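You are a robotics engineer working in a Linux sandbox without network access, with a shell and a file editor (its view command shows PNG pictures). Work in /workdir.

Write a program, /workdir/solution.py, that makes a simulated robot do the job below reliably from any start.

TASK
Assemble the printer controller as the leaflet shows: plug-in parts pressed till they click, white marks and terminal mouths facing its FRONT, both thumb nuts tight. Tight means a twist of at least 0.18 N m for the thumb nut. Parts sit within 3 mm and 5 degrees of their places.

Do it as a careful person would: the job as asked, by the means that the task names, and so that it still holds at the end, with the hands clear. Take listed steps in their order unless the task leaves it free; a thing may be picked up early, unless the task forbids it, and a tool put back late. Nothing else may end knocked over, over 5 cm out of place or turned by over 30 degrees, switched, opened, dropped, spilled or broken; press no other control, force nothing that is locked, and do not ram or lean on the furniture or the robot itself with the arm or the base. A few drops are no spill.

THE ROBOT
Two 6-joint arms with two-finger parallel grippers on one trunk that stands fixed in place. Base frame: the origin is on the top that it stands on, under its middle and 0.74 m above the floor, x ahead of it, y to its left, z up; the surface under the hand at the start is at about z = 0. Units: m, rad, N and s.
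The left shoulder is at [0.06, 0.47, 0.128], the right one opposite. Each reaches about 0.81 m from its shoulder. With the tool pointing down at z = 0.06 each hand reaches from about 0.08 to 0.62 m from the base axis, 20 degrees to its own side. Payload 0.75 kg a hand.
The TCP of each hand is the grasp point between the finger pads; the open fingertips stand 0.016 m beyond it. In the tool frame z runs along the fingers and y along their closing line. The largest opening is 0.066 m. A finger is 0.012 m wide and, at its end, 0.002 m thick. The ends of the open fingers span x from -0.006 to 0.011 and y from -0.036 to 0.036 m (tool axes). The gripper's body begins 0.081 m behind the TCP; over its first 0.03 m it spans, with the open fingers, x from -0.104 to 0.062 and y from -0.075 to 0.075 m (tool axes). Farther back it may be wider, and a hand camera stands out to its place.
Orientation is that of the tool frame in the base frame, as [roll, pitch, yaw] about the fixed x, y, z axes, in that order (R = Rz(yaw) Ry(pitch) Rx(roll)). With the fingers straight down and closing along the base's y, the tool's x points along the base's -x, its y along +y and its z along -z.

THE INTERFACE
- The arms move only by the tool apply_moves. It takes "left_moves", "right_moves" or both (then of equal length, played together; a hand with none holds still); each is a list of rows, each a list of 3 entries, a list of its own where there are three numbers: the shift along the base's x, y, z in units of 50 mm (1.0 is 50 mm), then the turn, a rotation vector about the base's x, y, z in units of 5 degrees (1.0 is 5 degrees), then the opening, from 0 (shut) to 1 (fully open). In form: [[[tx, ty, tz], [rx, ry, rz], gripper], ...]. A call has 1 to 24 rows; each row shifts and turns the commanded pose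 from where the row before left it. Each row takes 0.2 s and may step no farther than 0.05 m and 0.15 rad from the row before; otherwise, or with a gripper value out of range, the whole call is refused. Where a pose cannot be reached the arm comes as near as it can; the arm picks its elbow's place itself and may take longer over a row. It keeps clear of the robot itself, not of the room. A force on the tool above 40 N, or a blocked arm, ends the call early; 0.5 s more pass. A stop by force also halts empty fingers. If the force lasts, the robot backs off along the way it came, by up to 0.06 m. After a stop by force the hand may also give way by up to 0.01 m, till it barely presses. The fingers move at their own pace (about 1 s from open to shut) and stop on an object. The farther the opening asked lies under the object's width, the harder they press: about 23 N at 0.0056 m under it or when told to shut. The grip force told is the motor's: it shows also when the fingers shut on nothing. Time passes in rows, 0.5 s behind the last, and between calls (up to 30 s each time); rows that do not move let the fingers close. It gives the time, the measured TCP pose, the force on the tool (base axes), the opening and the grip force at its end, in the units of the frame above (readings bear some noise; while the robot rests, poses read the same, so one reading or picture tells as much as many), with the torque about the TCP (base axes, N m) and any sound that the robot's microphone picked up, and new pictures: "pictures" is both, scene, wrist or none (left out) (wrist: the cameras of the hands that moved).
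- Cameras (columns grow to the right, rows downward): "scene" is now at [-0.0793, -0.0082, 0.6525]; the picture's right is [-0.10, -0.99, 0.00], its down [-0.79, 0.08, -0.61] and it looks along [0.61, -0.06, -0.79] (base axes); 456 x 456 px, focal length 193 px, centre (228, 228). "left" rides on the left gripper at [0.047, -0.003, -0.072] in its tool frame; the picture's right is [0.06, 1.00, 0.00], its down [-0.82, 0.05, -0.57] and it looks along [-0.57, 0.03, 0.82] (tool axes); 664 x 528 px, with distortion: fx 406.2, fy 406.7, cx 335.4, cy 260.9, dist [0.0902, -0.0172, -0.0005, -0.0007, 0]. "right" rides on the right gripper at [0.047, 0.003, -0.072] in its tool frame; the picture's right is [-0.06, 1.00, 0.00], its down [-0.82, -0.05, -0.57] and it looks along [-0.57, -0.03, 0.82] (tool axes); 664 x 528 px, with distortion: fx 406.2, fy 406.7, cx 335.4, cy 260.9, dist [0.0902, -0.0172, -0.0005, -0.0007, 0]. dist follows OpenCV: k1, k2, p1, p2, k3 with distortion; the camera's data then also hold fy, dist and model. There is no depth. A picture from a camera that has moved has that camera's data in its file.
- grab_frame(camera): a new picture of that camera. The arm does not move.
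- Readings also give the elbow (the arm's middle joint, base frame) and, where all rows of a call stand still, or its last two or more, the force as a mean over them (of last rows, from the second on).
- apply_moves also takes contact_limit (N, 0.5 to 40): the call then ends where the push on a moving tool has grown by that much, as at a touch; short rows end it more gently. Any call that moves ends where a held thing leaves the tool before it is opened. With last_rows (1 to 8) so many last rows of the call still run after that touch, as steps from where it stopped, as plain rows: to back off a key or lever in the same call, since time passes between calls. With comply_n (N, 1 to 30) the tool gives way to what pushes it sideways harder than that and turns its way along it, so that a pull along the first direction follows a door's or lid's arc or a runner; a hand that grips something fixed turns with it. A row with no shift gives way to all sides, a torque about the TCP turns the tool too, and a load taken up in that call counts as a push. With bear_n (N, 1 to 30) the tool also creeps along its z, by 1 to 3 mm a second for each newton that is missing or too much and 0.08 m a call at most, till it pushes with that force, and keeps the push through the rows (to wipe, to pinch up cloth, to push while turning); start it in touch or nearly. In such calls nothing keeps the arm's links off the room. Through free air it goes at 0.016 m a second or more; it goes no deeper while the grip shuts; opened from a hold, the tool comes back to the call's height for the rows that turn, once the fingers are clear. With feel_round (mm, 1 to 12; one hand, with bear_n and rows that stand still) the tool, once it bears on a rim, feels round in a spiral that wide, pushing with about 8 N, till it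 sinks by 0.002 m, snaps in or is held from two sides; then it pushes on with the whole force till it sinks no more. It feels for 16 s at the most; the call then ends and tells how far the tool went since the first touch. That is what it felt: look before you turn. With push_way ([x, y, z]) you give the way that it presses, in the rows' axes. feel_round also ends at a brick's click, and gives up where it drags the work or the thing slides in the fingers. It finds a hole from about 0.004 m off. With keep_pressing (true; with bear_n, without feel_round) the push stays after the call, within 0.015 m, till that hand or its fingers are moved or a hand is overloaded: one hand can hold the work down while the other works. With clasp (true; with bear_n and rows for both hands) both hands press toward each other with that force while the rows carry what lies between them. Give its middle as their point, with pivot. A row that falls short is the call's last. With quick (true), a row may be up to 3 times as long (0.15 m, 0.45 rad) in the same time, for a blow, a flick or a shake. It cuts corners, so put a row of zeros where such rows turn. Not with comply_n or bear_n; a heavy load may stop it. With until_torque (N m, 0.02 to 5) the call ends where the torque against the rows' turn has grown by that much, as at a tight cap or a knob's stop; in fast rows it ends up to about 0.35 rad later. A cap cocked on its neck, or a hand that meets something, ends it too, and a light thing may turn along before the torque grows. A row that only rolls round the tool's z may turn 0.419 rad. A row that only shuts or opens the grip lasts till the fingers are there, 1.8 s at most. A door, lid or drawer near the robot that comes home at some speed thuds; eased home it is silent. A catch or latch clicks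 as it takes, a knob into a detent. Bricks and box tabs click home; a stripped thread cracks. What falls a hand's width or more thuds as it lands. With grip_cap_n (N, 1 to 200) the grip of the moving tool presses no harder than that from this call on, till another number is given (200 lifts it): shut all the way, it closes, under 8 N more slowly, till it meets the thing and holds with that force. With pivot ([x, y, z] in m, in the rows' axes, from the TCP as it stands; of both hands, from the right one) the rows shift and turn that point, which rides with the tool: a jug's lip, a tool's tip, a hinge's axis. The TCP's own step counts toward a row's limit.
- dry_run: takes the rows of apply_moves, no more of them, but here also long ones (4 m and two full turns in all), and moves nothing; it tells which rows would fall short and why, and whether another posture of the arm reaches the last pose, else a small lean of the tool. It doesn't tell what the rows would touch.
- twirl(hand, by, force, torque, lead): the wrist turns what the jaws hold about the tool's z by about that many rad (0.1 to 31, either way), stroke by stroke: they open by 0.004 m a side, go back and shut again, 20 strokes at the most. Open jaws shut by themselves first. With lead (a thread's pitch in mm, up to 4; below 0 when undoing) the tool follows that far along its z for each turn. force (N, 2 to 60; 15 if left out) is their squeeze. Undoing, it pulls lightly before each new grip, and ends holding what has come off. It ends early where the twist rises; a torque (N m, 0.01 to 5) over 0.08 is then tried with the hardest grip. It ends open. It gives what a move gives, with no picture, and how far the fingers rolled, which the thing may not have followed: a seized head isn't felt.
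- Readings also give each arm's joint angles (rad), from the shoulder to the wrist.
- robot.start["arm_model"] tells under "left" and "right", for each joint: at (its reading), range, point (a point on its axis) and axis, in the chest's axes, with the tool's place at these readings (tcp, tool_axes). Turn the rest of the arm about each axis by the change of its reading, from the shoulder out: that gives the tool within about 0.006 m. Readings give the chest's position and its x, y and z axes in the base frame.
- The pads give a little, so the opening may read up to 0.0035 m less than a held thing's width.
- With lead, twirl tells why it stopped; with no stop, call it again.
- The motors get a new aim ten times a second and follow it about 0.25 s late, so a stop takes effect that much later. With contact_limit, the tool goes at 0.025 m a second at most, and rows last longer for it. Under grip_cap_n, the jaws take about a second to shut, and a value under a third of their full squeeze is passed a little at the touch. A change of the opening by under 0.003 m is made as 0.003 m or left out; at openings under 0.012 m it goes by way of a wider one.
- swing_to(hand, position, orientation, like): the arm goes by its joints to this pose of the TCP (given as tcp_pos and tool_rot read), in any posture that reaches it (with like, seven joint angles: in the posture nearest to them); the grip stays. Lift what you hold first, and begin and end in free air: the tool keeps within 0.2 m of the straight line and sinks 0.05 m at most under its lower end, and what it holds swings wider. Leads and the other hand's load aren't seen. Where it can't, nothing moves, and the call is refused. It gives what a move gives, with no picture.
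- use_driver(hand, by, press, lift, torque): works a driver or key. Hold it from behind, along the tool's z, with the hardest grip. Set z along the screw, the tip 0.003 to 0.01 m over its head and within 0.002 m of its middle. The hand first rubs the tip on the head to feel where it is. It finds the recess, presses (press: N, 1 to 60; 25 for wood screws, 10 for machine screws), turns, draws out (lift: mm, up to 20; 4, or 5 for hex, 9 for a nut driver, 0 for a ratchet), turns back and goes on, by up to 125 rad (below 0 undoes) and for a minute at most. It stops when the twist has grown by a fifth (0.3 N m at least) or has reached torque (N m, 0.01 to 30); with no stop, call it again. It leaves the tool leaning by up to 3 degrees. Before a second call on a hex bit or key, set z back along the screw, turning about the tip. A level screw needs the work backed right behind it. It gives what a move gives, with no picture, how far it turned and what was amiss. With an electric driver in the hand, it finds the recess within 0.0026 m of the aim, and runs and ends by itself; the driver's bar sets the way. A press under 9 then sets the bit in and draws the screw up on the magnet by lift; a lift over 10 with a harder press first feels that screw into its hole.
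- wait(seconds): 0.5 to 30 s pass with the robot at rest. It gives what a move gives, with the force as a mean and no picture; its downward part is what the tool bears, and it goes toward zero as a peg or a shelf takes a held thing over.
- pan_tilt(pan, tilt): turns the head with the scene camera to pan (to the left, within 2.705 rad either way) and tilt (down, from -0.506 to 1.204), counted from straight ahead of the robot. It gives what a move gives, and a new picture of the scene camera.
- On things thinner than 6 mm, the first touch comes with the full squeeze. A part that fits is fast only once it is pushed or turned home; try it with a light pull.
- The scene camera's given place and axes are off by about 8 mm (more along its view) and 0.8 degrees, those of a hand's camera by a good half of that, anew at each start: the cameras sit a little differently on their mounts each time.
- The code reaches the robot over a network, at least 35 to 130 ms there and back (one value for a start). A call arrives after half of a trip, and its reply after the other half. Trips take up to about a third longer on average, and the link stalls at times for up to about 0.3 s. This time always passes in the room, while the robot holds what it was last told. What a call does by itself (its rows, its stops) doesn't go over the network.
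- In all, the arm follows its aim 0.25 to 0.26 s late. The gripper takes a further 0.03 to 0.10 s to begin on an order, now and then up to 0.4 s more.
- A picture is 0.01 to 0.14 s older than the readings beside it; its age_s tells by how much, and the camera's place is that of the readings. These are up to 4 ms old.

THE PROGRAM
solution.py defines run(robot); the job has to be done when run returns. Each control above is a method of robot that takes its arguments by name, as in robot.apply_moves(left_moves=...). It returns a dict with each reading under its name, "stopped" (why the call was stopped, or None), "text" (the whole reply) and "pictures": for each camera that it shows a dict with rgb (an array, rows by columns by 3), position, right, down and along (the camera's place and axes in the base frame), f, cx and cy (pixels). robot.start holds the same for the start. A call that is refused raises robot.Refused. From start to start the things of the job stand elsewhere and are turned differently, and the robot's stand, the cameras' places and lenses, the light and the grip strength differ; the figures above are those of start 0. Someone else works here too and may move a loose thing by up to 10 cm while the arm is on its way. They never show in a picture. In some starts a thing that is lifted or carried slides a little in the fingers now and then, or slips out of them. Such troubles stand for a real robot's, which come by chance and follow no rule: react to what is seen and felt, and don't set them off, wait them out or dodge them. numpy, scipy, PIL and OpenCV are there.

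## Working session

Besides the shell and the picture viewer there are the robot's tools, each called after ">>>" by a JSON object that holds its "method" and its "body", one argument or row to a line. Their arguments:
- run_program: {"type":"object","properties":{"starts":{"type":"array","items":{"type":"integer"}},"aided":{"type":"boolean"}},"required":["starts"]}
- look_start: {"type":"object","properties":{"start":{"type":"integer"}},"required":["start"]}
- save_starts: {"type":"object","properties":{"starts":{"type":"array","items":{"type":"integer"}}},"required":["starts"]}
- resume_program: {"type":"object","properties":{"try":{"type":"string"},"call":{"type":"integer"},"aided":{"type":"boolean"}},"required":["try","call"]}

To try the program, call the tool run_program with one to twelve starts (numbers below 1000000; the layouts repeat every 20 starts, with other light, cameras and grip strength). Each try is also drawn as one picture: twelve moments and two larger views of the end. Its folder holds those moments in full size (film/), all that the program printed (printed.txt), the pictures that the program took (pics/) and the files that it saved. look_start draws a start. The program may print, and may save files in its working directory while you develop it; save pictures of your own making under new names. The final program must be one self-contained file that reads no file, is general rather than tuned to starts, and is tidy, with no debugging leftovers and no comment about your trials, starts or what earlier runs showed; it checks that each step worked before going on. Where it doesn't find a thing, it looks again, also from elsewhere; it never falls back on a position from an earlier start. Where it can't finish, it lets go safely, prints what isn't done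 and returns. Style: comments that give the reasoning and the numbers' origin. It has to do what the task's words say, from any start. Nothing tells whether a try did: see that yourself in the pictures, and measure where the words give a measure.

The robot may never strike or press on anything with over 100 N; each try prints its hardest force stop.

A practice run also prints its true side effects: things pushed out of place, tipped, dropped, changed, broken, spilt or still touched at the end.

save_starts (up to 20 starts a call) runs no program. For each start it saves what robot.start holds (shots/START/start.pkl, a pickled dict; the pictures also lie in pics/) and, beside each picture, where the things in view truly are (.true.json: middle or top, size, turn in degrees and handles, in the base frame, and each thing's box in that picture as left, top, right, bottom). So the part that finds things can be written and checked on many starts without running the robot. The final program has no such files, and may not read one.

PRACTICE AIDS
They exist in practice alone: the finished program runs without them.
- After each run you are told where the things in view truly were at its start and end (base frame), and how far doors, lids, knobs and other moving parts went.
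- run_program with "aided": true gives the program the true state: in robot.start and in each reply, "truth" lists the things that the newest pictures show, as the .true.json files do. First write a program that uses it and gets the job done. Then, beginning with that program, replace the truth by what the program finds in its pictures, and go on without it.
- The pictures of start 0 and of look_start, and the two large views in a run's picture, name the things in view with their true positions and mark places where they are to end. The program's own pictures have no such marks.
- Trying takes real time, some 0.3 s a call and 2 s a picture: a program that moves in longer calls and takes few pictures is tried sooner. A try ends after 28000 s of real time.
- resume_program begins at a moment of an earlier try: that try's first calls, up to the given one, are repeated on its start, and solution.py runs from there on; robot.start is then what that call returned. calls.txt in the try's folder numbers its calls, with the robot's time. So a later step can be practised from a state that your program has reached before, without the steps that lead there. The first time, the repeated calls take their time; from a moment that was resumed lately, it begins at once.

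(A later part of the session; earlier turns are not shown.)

```bash
cd /workdir; sed -n 2021,2370p solution.py
```

```text
        points = grid(np.arange(.12, .5, .01), np.arange(-.35, .351, .01), [0])
        points[:, 2] = room.height(points)
        ring = grid(*[np.arange(-.02, .021, .01)] * 2, [0])
        level = (room.height(points[:, None] + ring).min(1) > points[:, 2] - MM) & (points[:, 2] < KIT_TOP + MM)
        points = points[level & (room.height(points, 32) < points[:, 2] + MM)]
        crowded = .05 * (room.height(points, 50) > points[:, 2] + .012)
        return [points[(norm(points[:, :2] - near) + crowded).argmin()] for near in ((.24, 0), (.3, -.2), (.3, .2))]


# -------------------------------------------------------------------- job

class Seat:
    """A part's place: x, y and z in mm from the middle of the board's top.

    entry is how far above that the part first meets the socket's rim or the stud's end.
    """

    def __init__(self, kind, x, y, z, entry):
        self.kind, self.on_board, self.entry = kind, pose(p=np.array([x, y, z]) * MM), entry * MM


BOARD_ON_CHASSIS = pose(p=.016 * Z)
# In the leaflet's order. Within its step 4 the red fuse goes first: the blue one would be in the leaning hand's way.
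SEATS = ([Seat(MAIN_BOARD, 0, 0, 0, 52)] + [Seat(DRIVER, *socket, 1.5, 5.5) for socket in DRIVER_SOCKETS]
         + [Seat(RED_FUSE, *RED_SOCKET, 1.5, 6), Seat(BLUE_FUSE, *BLUE_SOCKET, 1.5, 6), Seat(MODULE, *MODULE_SOCKET, 1.5, 5.5)]
         + [Seat(TERMINAL, *socket, .8, 6.7) for socket in TERMINAL_SOCKETS]
         + [Seat(PILLAR, *stud, 0, 50) for stud in STUDS] + [Seat(FAN_BRIDGE, 0, 40, 34, 16)]
         + [Seat(NUT, *stud, 38, 12) for stud in STUDS])
LARGE = {MAIN_BOARD: "board", FAN_BRIDGE: "bridge"}
CATCH = 3 * MM      # a plug sinks freely into its socket till it is this far from home
TWIST = .25         # N m as read: the 0.18 asked for, 0.04 of the joint's friction and some to spare
PATIENCE = 2700     # s for one seat: enough for three searches of the whole table
NUT_REACH = .555    # from the shoulder's axis; the upright hand gets to 0.565 m at the studs' height
STROKE = 2.8        # rad to either side, of the last joint's 3.05


def askew(height):
    """Poses of a plate that has slid down one stud, but is still this high on the other, or half as high."""
    return [pose(about(Y, side * up / (STUDS[1][0] * MM)), up * Z) for side in (-1, 1) for up in (height / 4, height / 2)]


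class Job(Bench):
    """The assembly, seat by seat. Each move begins with a fresh look, so any of them can simply be done again."""

    def __init__(self, robot):
        super().__init__(robot)
        self.mishaps = Trouble, robot.Refused, ValueError       # numpy's, where a search is left without candidates
        self.done, self.racks = [], {}
        self.move = None        # the move whose part is in the fingers
        self.focus = None       # the kind and the place last worked on: where to look after a mishap
        # Of the seat now being filled:
        self.offered = False    # whether a part may be in it
        self.used = False       # whether one was ever left there: if another will not go in, it may have been overlooked
        self.presses = 0        # full presses on its plug
        self.tight = False      # whether its nut has borne the full twist
        self.handled = []       # places where its parts were put down or gave trouble, and what that counts

    @property
    def snapped(self):
        return any(arm.snaps for arm in self.arms.values())

    @property
    def clock(self):
        return max(arm.reply["clock"] for arm in self.arms.values())

    # ---- seeing

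    def place_of(self, seat):
        """Sockets are where the board has come to lie; the studs belong to the chassis."""
        board = self.mounted[0][1] if seat.kind in PLUGS else BOARD_ON_CHASSIS
        return self.places["chassis"] @ board @ seat.on_board

    def sight_seat(self, seat, shots):
        """The seat's pose as these pictures have it, which takes in the small errors of the arm that took them.

        The board has some play in the chassis, so only the one that bears the seat is fitted.
        """
        chassis, whole = self.places["chassis"], self.solid_of("chassis")
        leeway = (.005, .005, .001, .003, .003, .03)
        fit = Fit(whole, shots, chassis, (12, 8, 5, 3), leeway)
        if fit.count < (150 if fit.agreed > .45 else 400):      # too little of it shows past the hand and its load
            return self.place_of(seat)
        if fit.agreed < .33 * self.strict:
            raise Trouble("the chassis is not where it was")
        things = [CHASSIS] + [moved(kind.pieces, T) for kind, T in self.mounted]
        solid = Solid(things.pop(int(seat.kind in PLUGS)), 1.2, sum(things, []))
        fine = Fit(solid, shots, fit.T, (4, 3, 2), (.001, .001, .0004, .002, .002, .005))
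        self.places["chassis"] = flat(*fit.T[:2, 3], KIT_TOP, yaw_of(fit.T))
        return (fine.T if fine.count > 100 and fine.agreed > .5 else fit.T) @ inv(self.places["chassis"]) @ self.place_of(seat)

    def choose(self, kind):
        """A loose part of this kind, freshly seen from near by; best the one last handled."""
        if kind in LARGE:
            return Part(kind, self.find_again(LARGE[kind]))
        searches = self.searches(kind)
        for _ in range(60):
            known = [part for part in self.parts if part.kind is kind]
            if known:
                part = max(known, key=lambda part: part.agreed + part.worth / 2 - part.tilt / 4 + self.urgency(part))
                part = self.inspect(part.middle, kind)
                if part:
                    return part
            elif look := next(searches, None):
                try:
                    look()
                except Trouble as trouble:
                    print(f"a look is left out: {trouble}")
            else:
                break
        # It has to be somewhere. On something of its own colour little but its edges speaks for it, in a blur little but its colour.
        likely = [part for _, _, part in self.hints if part.kind is kind and part.worth > .02
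                  and part.agreed + min(part.worth, .4) / 3 > .55 * self.strict]
        if not likely:
            self.offered = self.used
            raise Trouble(f"no {kind.name} is to be found")
        return max(likely, key=lambda part: part.agreed + self.urgency(part) / 4)

    def on_board(self, part):
        return (abs(app(inv(self.places["chassis"]), part.middle)[:2]) < [.1, .066]).all()

    def urgency(self, part):
        """A part that lies on the board goes first, then one that was just put down; one that gave trouble goes last."""
        return 4 * self.on_board(part) + sum(worth for point, worth in self.handled if norm(point - part.middle) < .02)

    def see_held(self):
        """Look how the part sits in the fingers; returns the picture without the part's pixels."""
        move = self.move
        arm, shot = move.arm, move.arm.look()
        if arm.width < move.width - 4 * MM:
            raise Trouble(f"the {move.kind.name} has slipped")
        if move.compare(shot) < self.strict:
            raise Trouble(f"it is unclear how the {move.kind.name} sits in the fingers")
        shot.hide(move.kind.pieces, inv(arm.mount) @ move.held)
        arm.load = app(move.held, move.kind.skin)
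        return shot

    # ---- taking and putting

    def backed_off(self, move, tool, by):
        """The tool pose drawn back along the fingers till their ends are this far short of the part."""
        points = app(move.held, move.kind.skin)
        return tool @ pose(p=(points[norm(points[:, :2]) < .025, 2].min() - TIP[2] - by) * Z)

    def grip(self, part, move):
        """Go to the part, look once more, since it may have been moved meanwhile, and close on it."""
        arm, kind = move.arm, move.kind
        self.make_way_for(arm)
        arm.set_opening(move.width + 2 * move.gap)
        arm.travel(self.room(), arm.joints_for(self.backed_off(move, move.start @ move.grasp, .02)))
        fit = Fit(kind.solid, [arm.look()], move.start, (6, 4, 3, 2), (.0007, .02))
        if fit.agreed < .33 * self.strict:
            raise Trouble(f"the {kind.name} is not where it was")
        tool = fit.T @ move.grasp
        near = self.backed_off(move, tool, .004)
        arm.slide_to(near, .006)
        arm.settle(near, up=3 * MM)
        for T in blend(near, tool, [.6, 1]):
            arm.slide_to(T, .004)
        arm.settle(tool, side=1.2 * MM, tries=5)
        arm.opening = 0
        shot = arm.look()
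        miss = gap_between(inv(arm.tool) @ fit.T, move.held, TIP) * [1, 0, 1, 0, 1, 0]
        if not move.fits_fingers or norm(miss[:3]) > 5 * MM:
            self.let_go(move, move.gap)
            raise Trouble(f"the fingers missed the {kind.name}")
        move.held = nudge(move.held, miss, TIP)
        move.memorise(shot)
        arm.load, self.move = app(move.held, kind.skin), move
        self.parts = [other for other in self.parts if other is not part]
        self.absent = LARGE.get(kind)

    def let_go(self, move, gap):
        arm, tool = move.arm, move.arm.tool
        arm.relax()
        arm.set_opening(max(move.width, arm.width) + 2 * gap)
        arm.load, self.move = np.zeros((0, 3)), None
        if abs(app(inv(tool), arm.tool[:3, 3])[1]) > gap / 2:
            # The freed arm has sprung aside, and a finger that rubs on the part would take it along.
            arm.settle(tool, side=MM, up=5 * MM, tries=5)
        arm.slide_to(self.backed_off(move, arm.tool, .006), .005)

    def best_end(self, ends, extra=0):
        """Of these poses of the part, the one that suits the hand best as it now holds it; None if none will do.

        Less room is asked for than in the plan, which has to allow for a small slide or turn in the fingers.
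        """
        move = self.move
        tools = ends @ inv(move.held)
        cost = (hand_cost(self.room(), tools, np.full(len(ends), move.width), .7 * MM, 62 * DEG) + reach_cost(move.arm, tools)
                + extra - .3 * (norm(gap_between(ends, move.end, move.end[:3, 3])[:, 3:]) < .1))
        return cost.argmin() if np.isfinite(cost.min()) else None

    def somewhere(self):
        """Where to put the held part down if it can't go where it was meant to."""
        move = self.move
        if move.kind in LARGE:
            return self.racks[LARGE[move.kind]]
        rests = [(release, 1 - tipping + tilt) for rest, tipping in move.kind.rests for release, tilt in move.kind.releases(rest, tipping)]
        rests.append((move.kind.on_floor((move.arm.tool @ move.held)[:3, :3]), 3))
        rests.append((move.kind.on_floor(DOWN @ move.held[:3, :3]), 4))
        places = [flat(*spot, yaw) for spot in self.spots() for yaw in np.arange(12) * 30 * DEG]
        ends = np.array([place @ rest for place in places for rest, _ in rests])
        k = self.best_end(ends, np.tile([cost for _, cost in rests], len(places)))
        return move.start if k is None else ends[k]

    def set_down(self, end, watching=True):
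        move = self.move
        arm = move.arm
        arm.travel(self.room(), arm.joints_for(shifted(end, .025 * Z) @ inv(move.held)))
        if watching:
            self.see_held()
            # Where a slide has brought the fingers too near the floor, the part may drop a little.
            ends = shifted(end, np.arange(4)[:, None] * MM * Z)
            k = self.best_end(ends, np.arange(4))
            if k is None:
                raise Trouble(f"the {move.kind.name} has turned in the fingers")
            end = ends[k]
        tool = end @ inv(move.held)
        arm.slide_to(shifted(tool, .006 * Z), .005)
        arm.settle(shifted(tool, .005 * Z), side=2 * MM, up=2 * MM)
        arm.slide_to(shifted(tool, -MM * Z), .002)
        arm.settle(shifted(tool, -.5 * MM * Z), side=2 * MM, tries=3)
        self.let_go(move, GAPS[0])
        self.leave(move.kind, end)
        self.handled.append((app(end, move.kind.middle), 2))
        arm.withdraw(self.room())

    def leave(self, kind, T):
        """Note that a part now lies loose about here."""
        self.focus = kind, app(T, kind.middle)
        if kind in LARGE:
            self.places[LARGE[kind]], self.absent = T, None
        else:
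            self.parts.append(Part(kind, T))

    # ---- seating

    def line_up(self, seat):
        """Bring the part just over its seat, looking at both on the way down; returns the part's pose when seated."""
        move, place = self.move, self.place_of(seat)
        arm, turn = move.arm, None
        # The first look is from above the studs' ends, in case the chassis has been moved.
        for height in (max(.056 - seat.on_board[2, 3], seat.entry + .012), seat.entry + .004, seat.entry + .004):
            held, k = move.held, self.best_end(shifted(place, CATCH * Z) @ move.kind.turns)
            if k is None:
                raise Trouble(f"the {move.kind.name} cannot be seated as it is held")
            first, turn, move.end = turn is None, move.kind.turns[k], place @ move.kind.turns[k]
            tools = shifted(move.end, np.linspace(height, seat.entry + .004, 8)[:, None] * Z) @ inv(held)
            tool = tools[arm.usable(arm.joints_for(tools), -.1).argmax()]
            if norm(tool[:3, 3] - arm.tool[:3, 3]) > .005 or first:
                arm.travel(self.room(), arm.joints_for(tool))
            if not first:
                arm.settle(tool, held[:3, 3], up=1.5 * MM)
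            seen = self.sight_seat(seat, [self.see_held()])
            shift, place = norm(seen[:3, 3] - place[:3, 3]), seen
            if not first and move.held is held and shift < 2 * MM:
                break
        return place @ turn

    def enter(self, seat, aside):
        """Lower the part into its socket or onto its stud, aiming this far aside; whether it went in."""
        move = self.move
        arm, move.end = move.arm, shifted(self.line_up(seat), aside)
        tool = shifted(move.end, (seat.entry + .002) * Z) @ inv(move.held)
        arm.settle(tool, app(move.held @ inv(move.end), move.foot), side=.4 * MM, tries=10)
        self.offered = True
        arm.slide_to(shifted(tool, -.006 * Z), .002)
        if seat.kind is NUT:
            arm.slide_to(shifted(tool, -.009 * Z), .002)
            arm.push(2)
            return move.offset[2] < seat.entry - 3 * MM
        # On the rim it would stay at the entry, but for the hand's give of about 0.1 mm a newton.
        inside = seat.entry - (1.7 * MM if seat.kind in PLUGS else 3.5 * MM)
        if move.offset[2] > inside - MM or seat.kind in FUSES:
            arm.bear(5, rows=6)
            move.rests_at(seat.entry)
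        # A fuse shows too little between the fingers for its height alone to be trusted.
        if (move.offset[2] > inside or seat.kind in FUSES) and not arm.snaps and seat.kind is not MAIN_BOARD:
            touch = move.offset[2]
            caught = arm.bear(5, feel_round=2.5)
            if seat.kind in PLUGS and (caught or move.offset[2] < touch - .8 * MM):
                move.rests_at(CATCH)
            # Beside its socket a plug sinks, too, but by the whole height of the rim.
            if seat.kind in PLUGS and not arm.snaps and move.offset[2] < touch - 6.2 * MM:
                return False
        if seat.kind in PLUGS:
            return arm.snaps or -1.5 * MM < move.offset[2] < inside and norm(move.offset[:2]) < 5.5 * MM
        if move.offset[2] < inside and seat.kind in LARGE:      # with only one hole on its stud it has turned in the fingers
            self.see_held()
            if angle((arm.tool @ move.held)[:3, 2], Z) > 4 * DEG:
                return False
        return move.offset[2] < inside and norm(move.offset[:2]) < 4.5 * MM

    def turned_about_foot(self, turn):
        return nudge(self.move.arm.tool, np.r_[0, 0, 0, turn], self.move.foot + self.move.offset)

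    def press(self):
        """Press a plug till it snaps home; at most 25 N are needed, and the robot stops at 40 N.

        One that is cocked jams, so it is rocked in small steps to take it through the upright.
        """
        move = self.move
        arm = move.arm
        if arm.snaps or angle(arm.tool[:3, 2], -Z) > PRESSING_LEAN + 3 * DEG:
            return
        self.presses += 1
        arm.bear(28, rows=12)
        upright = arm.tool[:3, :3]
        for lean in (0, 3, 6, 9, 0, -3, -6, -9, 0):
            if not arm.snaps and -2 * CATCH < move.offset[2] < CATCH + MM and norm(move.offset[:2]) < 8 * MM:
                step = lean * DEG + rotvec(upright @ arm.tool[:3, :3].T) @ upright[:, 1]
                arm.bear(27, rows=5 if lean else 10, to=self.turned_about_foot(step * upright[:, 1]))
        arm.bear(2)

    def insert(self, seat):
        move = self.move
        arm, kind = move.arm, move.kind
        # Feeling for the studs would tip the board. It is offered to each side instead, by the play of its holes.
        for aside in 1.3 * MM * np.array([0 * X, Y, -Y, X, -X]) if kind is MAIN_BOARD else np.zeros((3, 3)):
            if self.enter(seat, aside):
                move.docked = True
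                if kind in PLUGS:
                    self.press()
                if kind not in PLUGS or arm.snaps or move.offset[2] < CATCH + 2 * MM:
                    break
            move.docked = False
            arm.relax()
            arm.withdraw(self.room())
        else:
            raise Trouble(f"the {kind.name} does not go in")
        if kind is NUT:
            self.screw_down()
        elif kind not in PLUGS:
            if move.offset[2] > 8 * MM:
                # The board has still to pass the chassis's rim, 2.5 mm above its seat.
                over = shifted(move.end, 4.5 * MM * Z) @ inv(move.held)
                arm.relax()
                arm.slide_to(over, .004)
                arm.settle(over, move.held[:3, 3], side=.5 * MM, tries=4)
            arm.bear(4, rows=6)

    def stays_on_nut(self, since):
        """Fingers that slip round a nut soon wander off it."""
        arm = self.move.arm
        return arm.width > self.move.width - 3.5 * MM and norm((arm.tool - since)[:2, 3]) < 4 * MM

    def tighten(self):
        """Go on in small steps and read the twist after each, as with a torque wrench; whether it was reached."""
        arm = self.move.arm
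        start, twists = arm.tool, []
```

```bash
cd /workdir; sed -n 2371,2667p solution.py
```

```text
        while len(twists) < 14 and arm.q[5] < STROKE + .15 and self.stays_on_nut(start):
            arm.roll(.04)
            twists.append(arm.twist)
            # Single readings scatter by 0.03 N m.
            if len(twists) > 2 and np.mean(twists[-3:]) > TWIST:
                return True
        return False

    def over_nut(self, axis, height):
        """The tool upright on this axis and turned as it now is, with the fingers' ends this high above the bridge."""
        tool = self.move.arm.tool
        return pose(turn_onto(tool[:3, 2], -Z) @ tool[:3, :3], axis + (TIP[2] + height) * Z)

    def keep_in_reach(self, axis):
        """The chassis creeps while a nut is turned. Lest it leave the arm's reach, draw it nearer; returns the nut's axis."""
        arm = self.move.arm
        out, before, slack = (axis - SHOULDER[arm.side]) * [1, 1, 0], arm.tool, arm.slack
        if norm(out) < NUT_REACH:
            return axis
        # The arm gives by about 15 mm before the chassis slides.
        arm.send(arm.line_to(shifted(before, (NUT_REACH - norm(out) - .02) * unit(out)), .003) + slack, 1)
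        arm.send([arm.q + slack], 1)
        return axis + (arm.tool - before)[:3, 3] * [1, 1, 0]

    def screw_down(self):
        """Turn the nut, stroke by stroke, till it bears the twist. It takes about six turns.

        The last joint alone does it, nearly a turn a stroke: the robot's own twirl lets the soft arm wander off the nut.
        """
        move = self.move
        arm, axis, turned = move.arm, move.end[:3, 3].copy(), 0
        for _ in range(14):
            axis = self.keep_in_reach(axis)
            if turned < 2 * np.pi:      # till the thread has surely taken
                arm.push(2)
            grips = [arm.tool]
            while arm.q[5] < STROKE - .1:
                before = arm.q[5]
                snug = arm.roll(min(STROKE - before, .7), .14, until_torque=.16)
                turned += arm.q[5] - before
                if not self.stays_on_nut(grips[-1]):
                    break
                grips.append(arm.tool)
                if snug:
                    self.tight = self.tighten()
                    if self.tight:
                        return
                    break
            # The soft arm yields to the shut fingers, so each grip tells where the nut lies along its closing line.
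            across = np.array(grips)[:, :2, 1]
            misses = np.sum(across * (np.array(grips)[:, :2, 3] - axis[:2]), 1)
            axis[:2] += np.linalg.solve(across.T @ across + .5 * np.eye(2), across.T @ misses)
            arm.set_opening(move.width + .02)
            arm.hang_free()
            arm.settle(self.over_nut(axis, .012), side=2.5 * MM, up=4 * MM)
            if app(arm.tool, TIP)[2] < axis[2] + 4 * MM:
                raise Trouble("the fingers do not come clear of the fan bridge")
            arm.roll(-STROKE - arm.q[5])
            arm.hang_free()
            # The fingers' ends go level with the knob's lower part.
            arm.settle(self.over_nut(axis, .007) @ pose(p=-NUT_AXIS), up=2 * MM, tries=6)
            arm.set_opening(0)
            if not move.fits_fingers:
                raise Trouble("the fingers missed the thumb nut")

    # ---- checking

    def sight_in_seat(self, seat):
        """The part that is in the seat or stands in its mouth, and the seat's pose as the same pictures have it."""
        kind, nominal = seat.kind, self.place_of(seat)
        self.parts = [part for part in self.parts if norm(part.middle - app(nominal, kind.middle)) > .012]
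        leans = pose(rot(grid(*[np.arange(-2, 3) * 7 * DEG] * 2, [0])))
        tries = [shifted(lean, CATCH * .7 * Z) for lean in leans[::1 if kind in FUSES else 12]] if kind in PLUGS else []
        tries += [pose(p=lift * Z) for lift in (0, CATCH, seat.entry)]
        if kind in LARGE:
            tries += [inv(nominal) @ self.places[LARGE[kind]]] + askew(seat.entry)
        if kind in (DRIVER, MODULE) and not self.snapped:       # back to front, a keyed plug stops short
            tries += [T @ HALF_TURN for T in tries]
        shots = []
        for _ in range(2):
            shots = self.close_shots(app(nominal, kind.middle), 2, .2 if kind in LARGE else .14, shots,
                                     [(kind.pieces, shifted(nominal, CATCH * Z))])
            clear = [copy.copy(shot) for shot in shots]
            for shot in clear:
                shot.hide(kind.pieces, inv(shot.T) @ nominal, 5)
            place = self.sight_seat(seat, clear)
            fit = max((Fit(kind.solid, shots, place @ T, (6, 4, 3, 2), (.001, .001, .002, .07, .07, .04), place[:3, 3]) for T in tries),
                      key=lambda fit: fit.merit)
            part = Part(kind, fit.T, agreed=fit.agreed)
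            if kind is TERMINAL and not self.snapped and mouths_ahead(fit.T, shots) < 0:
                part.T = fit.T @ HALF_TURN
            # An empty socket of the part's colour also fits its edges, but lacks the colour above the rim.
            colour = np.mean([e.merit(kind, fit.T[None, :3, :3], part.middle[None]) for e in self.evidence(shots)]) if kind in PLUGS else 0
            if fit.agreed > .47 * self.strict and colour > -5:
                return part, place
            if colour < -20:
                break
        # What the hand has heard or felt there makes up for a poor fit.
        felt = self.snapped if kind in PLUGS else self.tight
        return part if felt and fit.agreed > .3 and colour > -5 else None, place

    def check(self, seat):
        """Look at the seat. If its part is home, note that; if it only stands there, return it to be taken again."""
        kind, (part, place) = seat.kind, self.sight_in_seat(seat)
        if part is None:
            self.offered, self.absent = False, None
            raise Trouble(f"the {kind.name} is not in its seat")
        off, lean = app(inv(place), part.middle) - kind.middle, kind.apart(part.T, place)
        # The pictures are good to about 2 mm in height and 5 degrees; a plug's snap is the surer sign.
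        if kind in PLUGS:
            home = self.snapped and off[2] < CATCH and lean < 12 * DEG or self.presses > 3 and off[2] < MM and lean < 4 * DEG
        else:
            home = off[2] < 2 * MM and lean < 4 * DEG and (kind is not NUT or self.tight)
        if not home or norm(off[:2]) > 2.5 * MM:
            if kind in LARGE:
                self.leave(kind, part.T)
            else:
                self.parts.append(part)
            return part
        T = inv(place) @ flat(*part.T[:2, 3], place[2, 3], yaw_of(part.T)) if kind in LARGE else np.eye(4)
        self.mounted.append((kind, inv(self.places["chassis"]) @ self.place_of(seat) @ T))
        self.places.pop(LARGE.get(kind), None)
        self.absent = None
        self.done.append(seat)

    # ---- the steps

    def stands_in(self, part, seat):
        place = self.place_of(seat)
        off = app(inv(place), part.middle) - part.kind.middle
        return norm(off[:2]) < 4 * MM and off[2] < seat.entry - .5 * MM and part.kind.apart(part.T, place) < 25 * DEG

    def advance(self, seat, part, doubt):
        """Make one move of this part toward its seat."""
        kind = seat.kind
        self.focus, started = (kind, part.middle), kind in PLUGS + [NUT] and self.stands_in(part, seat)
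        move = plan_move(list(self.arms.values()), self.room([part, LARGE.get(kind)]), part, self.place_of(seat),
                         [] if started else self.spots(), doubt)
        if move is None:
            raise Trouble(f"there is no way to take the {kind.name}")
        arm = move.arm
        self.offered = move.docked = started
        if not started:
            self.left.snaps = self.right.snaps = 0
        if kind is NUT and move.final:
            self.park(arm)      # it is to roll without a wobble
        if kind is MAIN_BOARD:
            # It will hide the chassis, so the empty hand looks first, from the very posture in which it will bring it.
            self.make_way_for(arm)
            arm.travel(self.room(), arm.joints_for(shifted(move.end, (seat.entry + .004) * Z) @ move.grasp), 8)
            self.sight_seat(seat, [arm.look()])
        self.grip(part, move)
        if not started:
            lying = arm.tool
            arm.slide_to(shifted(lying, .02 * Z), .005)
            # Friction takes up to 16 mm of that. Pulling on would lift the chassis.
            if arm.tool[2, 3] < lying[2, 3] + 2.5 * MM and self.on_board(part):
                move.docked = True
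                raise Trouble(f"the {kind.name} is caught")
            arm.withdraw(self.room())
            self.see_held()
            if not move.final:
                return self.set_down(move.end)
            self.insert(seat)
        elif kind is NUT:
            self.screw_down()
        else:
            arm.slide_to(self.turned_about_foot(rotvec(turn_onto((arm.tool @ move.held)[:3, 2], Z))), .002)
            self.press()
        self.leave_seat()
        if kind is NUT:     # the twist may have turned the chassis a little
            self.find_again("chassis")

    def leave_seat(self):
        move, self.used = self.move, True
        if move.kind in LARGE:
            self.leave(move.kind, move.arm.tool @ move.held)
        self.focus = move.kind, app(move.arm.tool @ move.held, move.kind.middle)
        self.let_go(move, RELEASE_GAP)
        move.arm.withdraw(Room([(move.kind.pieces, shifted(move.end, CATCH * Z))], self.room()))

    def get_clear(self):
        """Take the hands up, with what they hold unless it has gone or is in its seat."""
        move = self.move
        if move and move.docked:
            self.leave_seat()
        elif move and move.arm.width < min(move.width - 4 * MM, 2 * MM) + MM:
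            move.arm.load, self.move = np.zeros((0, 3)), None
            self.leave(move.kind, flat(*(move.arm.tool @ move.held)[:2, 3], move.start[2, 3], yaw_of(move.arm.tool @ move.held)))
        for arm in self.arms.values():
            try:
                arm.withdraw(self.room())
            except Trouble as trouble:
                if len(arm.load) and "reach" not in str(trouble):
                    move.docked = True      # it is caught on something, and is let go next time
                raise

    def level_board(self):
        """A plug that jams in its socket's mouth takes the board up with it. If that sticks on the studs, push it down."""
        board = self.mounted[0][1]
        level, pieces = self.places["chassis"] @ board, sum((moved(kind.pieces, inv(board) @ T) for kind, T in self.mounted), [])
        shots, solid = self.close_shots(level[:3, 3], 2, .26, unlisted=[(pieces, shifted(level, .04 * Z))]), Solid(pieces, 2)
        # It may also have risen at the front, turning about its rear edge.
        tries = [nudge(T, np.r_[0, 0, 0, tilt * X], .062 * Y) for T in [np.eye(4)] + askew(SEATS[0].entry) for tilt in (0, -10 * DEG)]
        fit = max((Fit(solid, shots, level @ T, (12, 8, 5, 3, 2), (.005, .05)) for T in tries), key=lambda fit: fit.merit)
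        if fit.agreed < .5 or angle(fit.T[:3, 2], Z) < 3 * DEG:
            return
        arm, room = shots[0].arm, Room([(pieces, fit.T)], self.room())
        yaw, lean = grid(np.arange(12) * 30 * DEG, np.array([0, 15, 30]) * DEG).T
        tools = pose(about(Z, yaw) @ about(Y, lean) @ DOWN, app(fit.T, HEAT_SINK_TOP) + .008 * Z) @ pose(p=-TIP)
        cost = hand_cost(room, tools, np.zeros(len(tools))) + reach_cost(arm, tools)
        if np.isfinite(cost.min()):
            arm.set_opening(0)
            arm.travel(room, arm.joints_for(tools[cost.argmin()]))
            arm.bear(8, rows=20)
            arm.relax()
            arm.withdraw(room)

    def put_away(self):
        self.offered = self.used
        self.make_way_for(self.move.arm)
        self.move.compare(self.move.arm.look())
        self.set_down(self.somewhere(), False)

    def recover(self):
        """After a mishap: get clear, empty the hand, and look again at all that may have changed."""
        self.get_clear()
        if SEATS[0] in self.done and all(kind is not FAN_BRIDGE for kind, _ in self.mounted):
            self.level_board()
        self.find_again("chassis")
        if self.move:
            self.put_away()
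        elif self.focus and self.focus[0] not in LARGE and not self.offered:
            self.handled.append((self.focus[1], -.5))
            self.look_round(self.focus[1])

    def fill(self, seat):
        self.offered = self.used = self.tight = troubled = False
        self.presses, self.setbacks, self.handled, self.focus = 0, 0, [], None
        begun = self.clock
        for attempt in range(30):
            if self.clock > begun + PATIENCE:
                break
            try:
                if troubled:
                    self.recover()
                    troubled = False
                part = self.check(seat) if self.offered else None
                if seat in self.done:
                    return
                # Three moves are the most that a part usually needs; after them, other ways get a chance.
                self.advance(seat, part or self.choose(seat.kind), .3 * max(attempt % 10 - 2, 0))
            except self.mishaps as trouble:
                print(f"{seat.kind.name}: {trouble}")
                troubled, self.setbacks = True, self.setbacks + 1
        raise Hopeless(f"the {seat.kind.name} could not be seated")

    def prepare(self):
        for _ in range(3):
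            try:
                self.look_over()
                shots = self.calibrate()
                self.find_again("chassis")
                self.racks = dict(self.places)
                return self.survey(*self.USUAL, shots=[shot for shot in shots if shot.arm is self.right])
            except self.mishaps as trouble:
                print(f"looking round: {trouble}")
                self.setbacks += 1
        raise Hopeless("the kit could not be made out")

    def finish(self):
        """Leave the hands empty and clear."""
        for _ in range(3):
            try:
                self.get_clear()
                if self.move:
                    self.put_away()
                for arm in self.arms.values():
                    self.park(arm)
                return
            except self.mishaps as trouble:
                print(f"clearing the hands: {trouble}")


def run(robot):
    job = Job(robot)
    try:
        job.prepare()
        for seat in SEATS:
            job.fill(seat)
    except Hopeless as reason:
        print(f"Given up: {reason}.")
    finally:
        if job.leaflet is not None:
            job.finish()
        missing = [seat.kind.name for seat in SEATS if seat not in job.done]
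        print("Not done: " + ", ".join(missing) if missing else "The controller is assembled.")
```

```bash
cd /workdir; rm -rf src_043; cp -r src src_043; cp solution.py dev/final_043.py; df -h /workdir | tail -1
```

```text
/dev/vda        252G  2.5G   79G   3% /
```

>>> {"method": "run_program", "body": {
  "starts": [301,302,304,305,307,311,312,314,317,319]
}}

```text
start 301: the program ran to its end; ended at 3287 s after 1674 calls; force stops 0; side effects: none; picture: runs/043_start301/film.png
truly, at the start (base frame, m): controller chassis middle [0.345, 0.0, 0.042], turned -90.0 degrees; main board middle [0.278, 0.25, 0.031], turned -90.0 degrees; bridge pillar middle [0.341, -0.208, 0.026], turned -90.0 degrees; fan bridge middle [0.425, 0.25, 0.027], turned -90.0 degrees; motor driver middle [0.406, -0.158, 0.02], turned 87.0 degrees; motor driver middle [0.398, -0.308, 0.02], turned -24.0 degrees; motor driver middle [0.347, -0.322, 0.02], turned 149.0 degrees; motor driver middle [0.513, -0.291, 0.013], turned 118.0 degrees; network module middle [0.305, -0.175, 0.021], turned -90.0 degrees; flat fuse middle [0.471, -0.227, 0.012], turned -94.0 degrees; flat fuse middle [0.303, -0.373, 0.01], turned -90.0 degrees; terminal block middle [0.24, -0.137, 0.016], turned -111.0 degrees; terminal block middle [0.211, -0.301, 0.016], turned 21.0 degrees; terminal block middle [0.05, -0.299, 0.007], turned 94.0 degrees; terminal block middle [0.237, -0.355, 0.016], turned -111.0 degrees; thumb nut middle [0.421, -0.261, 0.017], turned 180.0 degrees
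truly, at the end (base frame, m): controller chassis middle [0.345, 0.005, 0.042], turned -90.0 degrees; main board middle [0.344, 0.004, 0.035], turned -90.0 degrees; fan bridge middle [0.384, 0.006, 0.067], turned -90.0 degrees; network module middle [0.343, 0.07, 0.036], turned -90.0 degrees; terminal block middle [0.301, 0.058, 0.037], turned -90.0 degrees; terminal block middle [0.3, 0.022, 0.037], turned -90.0 degrees; thumb nut middle [0.385, -0.079, 0.07], turned 136.0 degrees; thumb nut middle [0.385, 0.089, 0.07], turned 58.0 degrees
The controller is assembled.

start 302: the program ran to its end; ended at 3198 s after 1641 calls; force stops 0; side effects: none; picture: runs/043_start302/film.png
truly, at the start (base frame, m): controller chassis middle [0.348, 0.018, 0.042], turned -90.0 degrees; main board middle [0.282, 0.268, 0.031], turned -90.0 degrees; bridge pillar middle [0.47, 0.044, 0.026], turned -100.0 degrees; bridge pillar middle [0.393, -0.191, 0.026], turned 137.0 degrees; fan bridge middle [0.429, 0.267, 0.027], turned -90.0 degrees; motor driver middle [0.325, -0.114, 0.02], turned 80.0 degrees; motor driver middle [0.462, -0.029, 0.02], turned 141.0 degrees; motor driver middle [0.346, -0.292, 0.02], turned -77.0 degrees; motor driver middle [0.491, -0.323, 0.02], turned 12.0 degrees; motor driver middle [0.298, -0.382, 0.01], turned -109.0 degrees; network module middle [0.307, -0.157, 0.021], turned -90.0 degrees; flat fuse middle [0.404, -0.268, 0.012], turned 4.0 degrees; flat fuse middle [0.337, -0.244, 0.012], turned 20.0 degrees; terminal block middle [0.206, -0.118, 0.016], turned -30.0 degrees; terminal block middle [0.244, -0.379, 0.007], turned 126.0 degrees; terminal block middle [0.212, -0.219, 0.016], turned -172.0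 degrees
truly, at the end (base frame, m): controller chassis middle [0.343, 0.023, 0.042], turned -89.0 degrees; main board middle [0.343, 0.023, 0.035], turned -89.0 degrees; fan bridge middle [0.383, 0.023, 0.067], turned -89.0 degrees; network module middle [0.339, 0.089, 0.035], turned -88.0 degrees; terminal block middle [0.297, 0.076, 0.037], turned -89.0 degrees; thumb nut middle [0.385, -0.06, 0.07], turned -160.0 degrees; thumb nut middle [0.381, 0.108, 0.07], turned -118.0 degrees
network module: the network module cannot be seated as it is held
The controller is assembled.

start 304: the program ran to its end; ended at 3127 s after 1605 calls; force stops 0; side effects: none; picture: runs/043_start304/film.png
truly, at the start (base frame, m): controller chassis middle [0.299, 0.037, 0.042], turned -90.0 degrees; main board middle [0.231, 0.287, 0.031], turned -90.0 degrees; bridge pillar middle [0.432, -0.132, 0.026], turned -38.0 degrees; bridge pillar middle [0.427, -0.08, 0.026], turned 19.0 degrees; fan bridge middle [0.378, 0.288, 0.027], turned -90.0 degrees; motor driver middle [0.349, -0.105, 0.021], turned 116.0 degrees; motor driver middle [0.425, -0.033, 0.02], turned -15.0 degrees; motor driver middle [0.324, -0.21, 0.022], turned -90.0 degrees; motor driver middle [0.441, -0.249, 0.02], turned 105.0 degrees; motor driver middle [0.292, -0.328, 0.02], turned -126.0 degrees; network module middle [0.261, -0.108, 0.018], turned -93.0 degrees; flat fuse middle [0.252, -0.305, 0.012], turned 112.0 degrees; terminal block middle [0.045, -0.086, 0.007], turned 46.0 degrees; terminal block middle [0.125, -0.301, 0.009], turned 147.0 degrees; terminal block middle [0.028, -0.203, 0.007], turned -42.0 degrees; terminal block middle [0.156, -0.26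, 0.016], turned 11.0 degrees
truly, at the end (base frame, m): controller chassis middle [0.297, 0.039, 0.042], turned -90.0 degrees; main board middle [0.296, 0.038, 0.035], turned -90.0 degrees; fan bridge middle [0.336, 0.038, 0.067], turned -90.0 degrees; network module middle [0.295, 0.104, 0.035], turned -90.0 degrees; flat fuse middle [0.294, -0.008, 0.036], turned 91.0 degrees; thumb nut middle [0.337, 0.123, 0.07], turned 26.0 degrees; thumb nut middle [0.337, -0.045, 0.07], turned -94.0 degrees
red fuse: the red fuse cannot be seated as it is held
The controller is assembled.

start 305: the program ran to its end; ended at 3275 s after 1736 calls; force stops 0; side effects: none; picture: runs/043_start305/film.png
truly, at the start (base frame, m): controller chassis middle [0.345, 0.0, 0.042], turned -90.0 degrees; main board middle [0.278, 0.25, 0.031], turned -90.0 degrees; bridge pillar middle [0.453, -0.003, 0.026], turned 97.0 degrees; bridge pillar middle [0.507, -0.104, 0.007], turned 89.0 degrees; fan bridge middle [0.425, 0.25, 0.027], turned -90.0 degrees; motor driver middle [0.448, -0.043, 0.02], turned 121.0 degrees; motor driver middle [0.311, -0.199, 0.021], turned 57.0 degrees; motor driver middle [0.297, -0.399, 0.01], turned 16.0 degrees; motor driver middle [0.413, -0.369, 0.02], turned 141.0 degrees; motor driver middle [0.353, -0.364, 0.02], turned -105.0 degrees; network module middle [0.327, -0.156, 0.019], turned 83.0 degrees; flat fuse middle [0.505, -0.29, 0.003], turned 65.0 degrees; flat fuse middle [0.328, -0.266, 0.012], turned 99.0 degrees; terminal block middle [0.068, -0.138, 0.007], turned 143.0 degrees; terminal block middle [0.096, -0.299, 0.007], turned -128.0 degrees; terminal block middle [0.197, -0.287, 0.016], turned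 -89.0 degrees
truly, at the end (base frame, m): controller chassis middle [0.346, 0.002, 0.042], turned -91.0 degrees; main board middle [0.346, 0.002, 0.035], turned -91.0 degrees; bridge pillar middle [0.388, 0.086, 0.042], turned 0.0 degrees; fan bridge middle [0.385, 0.002, 0.067], turned -91.0 degrees; motor driver middle [0.387, -0.026, 0.037], turned -92.0 degrees; network module middle [0.345, 0.069, 0.036], turned -91.0 degrees; flat fuse middle [0.343, -0.044, 0.036], turned 89.0 degrees; flat fuse middle [0.342, -0.072, 0.037], turned -91.0 degrees; terminal block middle [0.302, 0.021, 0.037], turned -91.0 degrees; terminal block middle [0.303, 0.057, 0.037], turned -91.0 degrees; terminal block middle [0.301, -0.015, 0.037], turned -91.0 degrees; terminal block middle [0.3, -0.051, 0.037], turned -91.0 degrees; thumb nut middle [0.388, 0.085, 0.07], turned 29.0 degrees; thumb nut middle [0.385, -0.083, 0.07], turned -149.0 degrees
red fuse: the red fuse is not where it was
The controller is assembled.

start 307: the program ran to its end; ended at 3884 s after 1975 calls; force stops 0; side effects: none; picture: runs/043_start307/film.png
truly, at the start (base frame, m): controller chassis middle [0.345, 0.0, 0.042], turned -90.0 degrees; main board middle [0.278, 0.25, 0.031], turned -90.0 degrees; bridge pillar middle [0.399, -0.148, 0.026], turned 24.0 degrees; bridge pillar middle [0.458, 0.034, 0.026], turned -7.0 degrees; fan bridge middle [0.425, 0.25, 0.027], turned -90.0 degrees; motor driver middle [0.478, -0.108, 0.02], turned -161.0 degrees; motor driver middle [0.445, -0.218, 0.022], turned 126.0 degrees; motor driver middle [0.37, -0.247, 0.022], turned -90.0 degrees; motor driver middle [0.39, -0.363, 0.02], turned -156.0 degrees; motor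 driver middle [0.522, -0.309, 0.01], turned 100.0 degrees; network module middle [0.463, -0.058, 0.018], turned 110.0 degrees; flat fuse middle [0.398, -0.313, 0.012], turned -31.0 degrees; flat fuse middle [0.315, -0.271, 0.012], turned 71.0 degrees; terminal block middle [0.15, -0.164, 0.007], turned 110.0 degrees; terminal block middle [0.08, -0.252, 0.007], turned 20.0 degrees; terminal block middle [0.072, -0.299, 0.007], turned 77.0 degrees
truly, at the end (base frame, m): controller chassis middle [0.345, 0.003, 0.042], turned -90.0 degrees; main board middle [0.345, 0.003, 0.035], turned -90.0 degrees; fan bridge middle [0.384, 0.004, 0.067], turned -90.0 degrees; motor driver middle [0.387, 0.003, 0.036], turned -90.0 degrees; network module middle [0.342, 0.069, 0.035], turned -89.0 degrees; terminal block middle [0.301, -0.052, 0.037], turned -90.0 degrees; terminal block middle [0.301, -0.016, 0.037], turned -90.0 degrees; terminal block middle [0.3, 0.056, 0.037], turned -90.0 degrees; terminal block middle [0.3, 0.02, 0.037], turned -90.0 degrees; thumb nut middle [0.385, -0.08, 0.07], turned -17.0 degrees; thumb nut middle [0.384, 0.088, 0.07], turned -86.0 degrees
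red fuse: the fingers missed the red fuse
terminal block: the terminal block has turned in the fingers
thumb nut: the fingers do not come clear of the fan bridge
The controller is assembled.

start 311: the program ran to its end; ended at 3307 s after 1690 calls; force stops 2, the hardest at 40 N; side effects: none; picture: runs/043_start311/film.png
truly, at the start (base frame, m): controller chassis middle [0.345, 0.0, 0.042], turned -90.0 degrees; main board middle [0.278, 0.25, 0.031], turned -90.0 degrees; bridge pillar middle [0.463, 0.044, 0.026], turned -50.0 degrees; fan bridge middle [0.425, 0.25, 0.027], turned -90.0 degrees; motor driver middle [0.416, -0.208, 0.02], turned -155.0 degrees; motor driver middle [0.462, -0.09, 0.02], turned -73.0 degrees; motor driver middle [0.37, -0.247, 0.022], turned -90.0 degrees; motor driver middle [0.461, -0.397, 0.011], turned 155.0 degrees; motor driver middle [0.514, -0.274, 0.011], turned -49.0 degrees; network module middle [0.405, -0.163, 0.018], turned -161.0 degrees; flat fuse middle [0.486, -0.242, 0.012], turned 52.0 degrees; flat fuse middle [0.288, -0.207, 0.012], turned 157.0 degrees; terminal block middle [0.123, -0.175, 0.007], turned 38.0 degrees; terminal block middle [0.216, -0.253, 0.016], turned -52.0 degrees; terminal block middle [0.211, -0.34, 0.016], turned -63.0 degrees; terminal block middle [0.118, -0.262, 0.007], turned 128.0 degrees
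truly, at the end (base frame, m): controller chassis middle [0.34, 0.006, 0.042], turned -89.0 degrees; main board middle [0.34, 0.005, 0.035], turned -89.0 degrees; fan bridge middle [0.38, 0.005, 0.067], turned -89.0 degrees; motor driver middle [0.382, 0.006, 0.036], turned -89.0 degrees; network module middle [0.336, 0.071, 0.036], turned -90.0 degrees; thumb nut middle [0.382, -0.078, 0.07], turned 54.0 degrees; thumb nut middle [0.379, 0.09, 0.07], turned 45.0 degrees
The controller is assembled.

start 312: the program ran to its end; ended at 1489 s after 770 calls; force stops 0; side effects: none; picture: runs/043_start312/film.png
truly, at the start (base frame, m): controller chassis middle [0.295, 0.0, 0.042], turned -90.0 degrees; main board middle [0.228, 0.25, 0.031], turned -90.0 degrees; bridge pillar middle [0.428, -0.168, 0.026], turned -72.0 degrees; bridge pillar middle [0.321, -0.136, 0.026], turned 137.0 degrees; fan bridge middle [0.375, 0.25, 0.027], turned -90.0 degrees; motor driver middle [0.423, -0.118, 0.02], turned -157.0 degrees; motor driver middle [0.396, -0.044, 0.02], turned -98.0 degrees; motor driver middle [0.433, -0.33, 0.02], turned -19.0 degrees; motor driver middle [0.239, -0.147, 0.02], turned 163.0 degrees; motor driver middle [0.416, -0.385, 0.011], turned -19.0 degrees; network module middle [0.412, -0.006, 0.018], turned 99.0 degrees; flat fuse middle [0.338, -0.368, 0.012], turned -105.0 degrees; terminal block middle [0.069, -0.124, 0.007], turned 9.0 degrees; terminal block middle [0.151, -0.384, 0.007], turned 131.0 degrees; terminal block middle [-0.013, -0.291, 0.007], turned -116.0 degrees; terminal block middle [0.149, -0.324, 0.016], turned 5.0 degrees
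truly, at the end (base frame, m): controller chassis middle [0.296, 0.003, 0.042], turned -90.0 degrees; main board middle [0.295, 0.002, 0.035], turned -90.0 degrees; bridge pillar middle [0.429, -0.167, 0.026], turned -72.0 degrees; bridge pillar middle [0.322, -0.135, 0.026], turned 137.0 degrees; fan bridge middle [0.376, 0.251, 0.027], turned -90.0 degrees; motor driver middle [0.337, 0.029, 0.037], turned -91.0 degrees; motor driver middle [0.337, 0.056, 0.037], turned -90.0 degrees; motor driver middle [0.337, 0.002, 0.037], turned -90.0 degrees; motor driver middle [0.337, -0.051, 0.037], turned -91.0 degrees; motor driver middle [0.337, -0.025, 0.037], turned -90.0 degrees; network module middle [0.293, 0.068, 0.036], turned -90.0 degrees; flat fuse middle [0.293, -0.072, 0.036], turned -90.0 degrees; terminal block middle [0.069, -0.124, 0.007], turned 9.0 degrees; terminal block middle [0.151, -0.384, 0.007], turned 131.0 degrees; terminal block middle [0.251, 0.056, 0.037], turned -90.0 degrees; terminal block middle [0.149, -0.323, 0.016], turned 5.0 degrees
terminal block: the right arm was stopped: out of reach
terminal block: the right arm was stopped: out of reach
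terminal block: the right arm was stopped: out of reach
terminal block: the right arm was stopped: out of reach
terminal block: the right arm was stopped: out of reach
terminal block: the right arm was stopped: out of reach
terminal block: the right arm was stopped: out of reach
terminal block: the right arm was stopped: out of reach
terminal block: the right arm was stopped: out of reach
terminal block: the right arm was stopped: out of reach
terminal block: the right arm was stopped: out of reach
terminal block: the right arm was stopped: out of reach
terminal block: the right arm was stopped: out of reach
terminal block: the right arm was stopped: out of reach
terminal block: the right arm was stopped: out of reach
terminal block: the right arm was stopped: out of reach
terminal block: the right arm was stopped: out of reach
terminal block: the right arm was stopped: out of reach
terminal block: the right arm was stopped: out of reach
terminal block: the right arm was stopped: out of reach
terminal block: the right arm was stopped: out of reach
terminal block: the right arm was stopped: out of reach
terminal block: the right arm was stopped: out of reach
terminal block: the right arm was stopped: out of reach
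terminal block: the right arm was stopped: out of reach
terminal block: the right arm was stopped: out of reach
terminal block: the right arm was stopped: out of reach
terminal block: the right arm was stopped: out of reach
terminal block: the right arm was stopped: out of reach
terminal block: the right arm was stopped: out of reach
Given up: the terminal block could not be seated.
clearing the hands: the right arm was stopped: out of reach
clearing the hands: the right arm was stopped: out of reach
clearing the hands: the right arm was stopped: out of reach
Not done: terminal block, terminal block, terminal block, pillar, pillar, fan bridge, thumb nut, thumb nut

start 314: the program ran to its end; ended at 3238 s after 1592 calls; force stops 0; side effects: none; picture: runs/043_start314/film.png
truly, at the start (base frame, m): controller chassis middle [0.345, 0.0, 0.042], turned -90.0 degrees; main board middle [0.278, 0.25, 0.031], turned -90.0 degrees; bridge pillar middle [0.481, -0.192, 0.026], turned 37.0 degrees; bridge pillar middle [0.444, -0.028, 0.026], turned -166.0 degrees; fan bridge middle [0.425, 0.25, 0.027], turned -90.0 degrees; motor driver middle [0.416, -0.198, 0.02], turned 127.0 degrees; motor driver middle [0.479, -0.131, 0.02], turned -62.0 degrees; motor driver middle [0.301, -0.383, 0.012], turned 8.0 degrees; motor driver middle [0.421, -0.4, 0.01], turned -68.0 degrees; motor driver middle [0.308, -0.278, 0.02], turned -117.0 degrees; network module middle [0.484, -0.07, 0.018], turned -86.0 degrees; flat fuse middle [0.445, -0.305, 0.012], turned -169.0 degrees; terminal block middle [0.15, -0.16, 0.007], turned -110.0 degrees; terminal block middle [0.107, -0.317, 0.007], turned -178.0 degrees; terminal block middle [0.203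, -0.364, 0.016], turned -68.0 degrees; terminal block middle [0.148, -0.294, 0.007], turned -106.0 degrees
truly, at the end (base frame, m): controller chassis middle [0.346, 0.002, 0.042], turned -91.0 degrees; main board middle [0.345, 0.001, 0.035], turned -91.0 degrees; fan bridge middle [0.386, 0.001, 0.067], turned -90.0 degrees; motor driver middle [0.387, 0.001, 0.037], turned -90.0 degrees; network module middle [0.344, 0.067, 0.035], turned -92.0 degrees; terminal block middle [0.301, -0.016, 0.037], turned -91.0 degrees; terminal block middle [0.302, 0.056, 0.037], turned -91.0 degrees; terminal block middle [0.301, 0.02, 0.037], turned -91.0 degrees; terminal block middle [0.3, -0.052, 0.037], turned -91.0 degrees; thumb nut middle [0.384, -0.083, 0.07], turned -96.0 degrees; thumb nut middle [0.387, 0.085, 0.07], turned 123.0 degrees
blue fuse: the blue fuse does not go in
The controller is assembled.

start 317: the program ran to its end; ended at 3106 s after 1629 calls; force stops 0; side effects: none; picture: runs/043_start317/film.png
truly, at the start (base frame, m): controller chassis middle [0.345, 0.0, 0.042], turned -90.0 degrees; main board middle [0.278, 0.25, 0.031], turned -90.0 degrees; bridge pillar middle [0.347, -0.138, 0.026], turned 83.0 degrees; bridge pillar middle [0.425, -0.145, 0.026], turned 64.0 degrees; fan bridge middle [0.425, 0.25, 0.027], turned -90.0 degrees; motor driver middle [0.478, -0.122, 0.02], turned 133.0 degrees; motor driver middle [0.459, -0.023, 0.02], turned 84.0 degrees; motor driver middle [0.326, -0.256, 0.02], turned 177.0 degrees; motor driver middle [0.489, -0.367, 0.02], turned -102.0 degrees; motor driver middle [0.294, -0.358, 0.02], turned -32.0 degrees; network module middle [0.468, 0.045, 0.018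], turned 118.0 degrees; flat fuse middle [0.349, -0.378, 0.007], turned -90.0 degrees; flat fuse middle [0.325, -0.311, 0.012], turned -128.0 degrees; terminal block middle [0.118, -0.116, 0.007], turned -6.0 degrees; terminal block middle [0.177, -0.34, 0.009], turned 43.0 degrees; terminal block middle [0.191, -0.257, 0.016], turned 10.0 degrees
truly, at the end (base frame, m): controller chassis middle [0.343, 0.002, 0.042], turned -91.0 degrees; main board middle [0.342, 0.002, 0.035], turned -91.0 degrees; fan bridge middle [0.382, 0.002, 0.067], turned -91.0 degrees; network module middle [0.341, 0.068, 0.036], turned -91.0 degrees; thumb nut middle [0.382, -0.082, 0.07], turned -119.0 degrees; thumb nut middle [0.384, 0.086, 0.07], turned -15.0 degrees
The controller is assembled.

start 319: the program ran to its end; ended at 6685 s after 2633 calls; force stops 12, the hardest at 41 N; side effects: none; picture: runs/043_start319/film.png
truly, at the start (base frame, m): controller chassis middle [0.357, 0.004, 0.042], turned -90.0 degrees; main board middle [0.278, 0.25, 0.031], turned -90.0 degrees; bridge pillar middle [0.314, -0.131, 0.026], turned -158.0 degrees; bridge pillar middle [0.459, -0.055, 0.026], turned -172.0 degrees; fan bridge middle [0.425, 0.25, 0.027], turned -90.0 degrees; motor driver middle [0.454, -0.202, 0.021], turned -13.0 degrees; motor driver middle [0.315, -0.197, 0.021], turned 90.0 degrees; motor driver middle [0.521, -0.341, 0.01], turned 24.0 degrees; motor driver middle [0.482, -0.267, 0.02], turned -147.0 degrees; motor driver middle [0.294, -0.358, 0.02], turned -173.0 degrees; network module middle [0.467, 0.071, 0.018], turned 166.0 degrees; terminal block middle [0.206, -0.137, 0.016], turned 59.0 degrees; terminal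 block middle [0.253, -0.293, 0.016], turned -1.0 degrees; terminal block middle [0.154, -0.343, 0.007], turned -43.0 degrees; thumb nut middle [0.44, -0.265, 0.017], turned -90.0 degrees; thumb nut middle [0.453, -0.354, 0.017], turned 157.0 degrees
truly, at the end (base frame, m): controller chassis middle [0.365, -0.001, 0.042], turned -91.0 degrees; main board middle [0.365, -0.001, 0.035], turned -91.0 degrees; bridge pillar middle [0.461, -0.056, 0.026], turned -172.0 degrees; fan bridge middle [0.428, 0.249, 0.027], turned -90.0 degrees; motor driver middle [0.408, 0.052, 0.037], turned -91.0 degrees; motor driver middle [0.407, 0.025, 0.037], turned -91.0 degrees; motor driver middle [0.382, -0.013, 0.035], turned -4.0 degrees; motor driver middle [0.383, 0.012, 0.037], turned -90.0 degrees; network module middle [0.469, 0.07, 0.018], turned 166.0 degrees; flat fuse middle [0.341, -0.292, 0.012], turned 122.0 degrees; terminal block middle [0.209, -0.138, 0.016], turned 59.0 degrees; terminal block middle [0.255, -0.294, 0.016], turned -1.0 degrees; terminal block middle [0.154, -0.343, 0.007], turned -43.0 degrees; terminal block middle [0.212, -0.388, 0.011], turned -19.0 degrees; thumb nut middle [0.442, -0.266, 0.017], turned -90.0 degrees; thumb nut middle [0.455, -0.355, 0.017], turned 157.0 degrees
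main board: the main board does not go in
main board: the left arm was stopped: stopped in row 12 (left hand): the held thing left the tool; the commanded pose is now the measured one
motor driver: the motor driver is not where it was
motor driver: the motor driver is not where it was
motor driver: the fingers missed the motor driver
motor driver: the motor driver is not where it was
motor driver: the motor driver is not where it was
motor driver: the motor driver is not where it was
motor driver: the fingers missed the motor driver
motor driver: the motor driver is not where it was
motor driver: the motor driver is not where it was
motor driver: the chassis is not where it was
motor driver: the chassis is not where it was
motor driver: the chassis is not where it was
motor driver: the motor driver does not go in
motor driver: the motor driver is not in its seat
motor driver: the left arm was stopped: stopped in row 6 (left hand): the force on the tool passed its limit at 40 N (the readings are from after the stop); the commanded pose is now the measured one
motor driver: the motor driver is not where it was
motor driver: the left arm was stopped: stopped in row 2 (left hand): the force on the tool passed its limit at 40 N (the readings are from after the stop); the commanded pose is now the measured one
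motor driver: the left arm was stopped: stopped in row 2 (left hand): the force on the tool passed its limit at 40 N (the readings are from after the stop); the commanded pose is now the measured one
motor driver: the chassis is not where it was
motor driver: the motor driver is not where it was
motor driver: the chassis is not where it was
motor driver: the chassis is not where it was
motor driver: the motor driver is not where it was
motor driver: the fingers missed the motor driver
motor driver: the motor driver is not where it was
motor driver: the chassis is not where it was
motor driver: the motor driver is not where it was
motor driver: the fingers missed the motor driver
motor driver: the motor driver is not in its seat
Given up: the motor driver could not be seated.
Not done: motor driver, motor driver, motor driver, red fuse, blue fuse, network module, terminal block, terminal block, terminal block, terminal block, pillar, pillar, fan bridge, thumb nut, thumb nut
```

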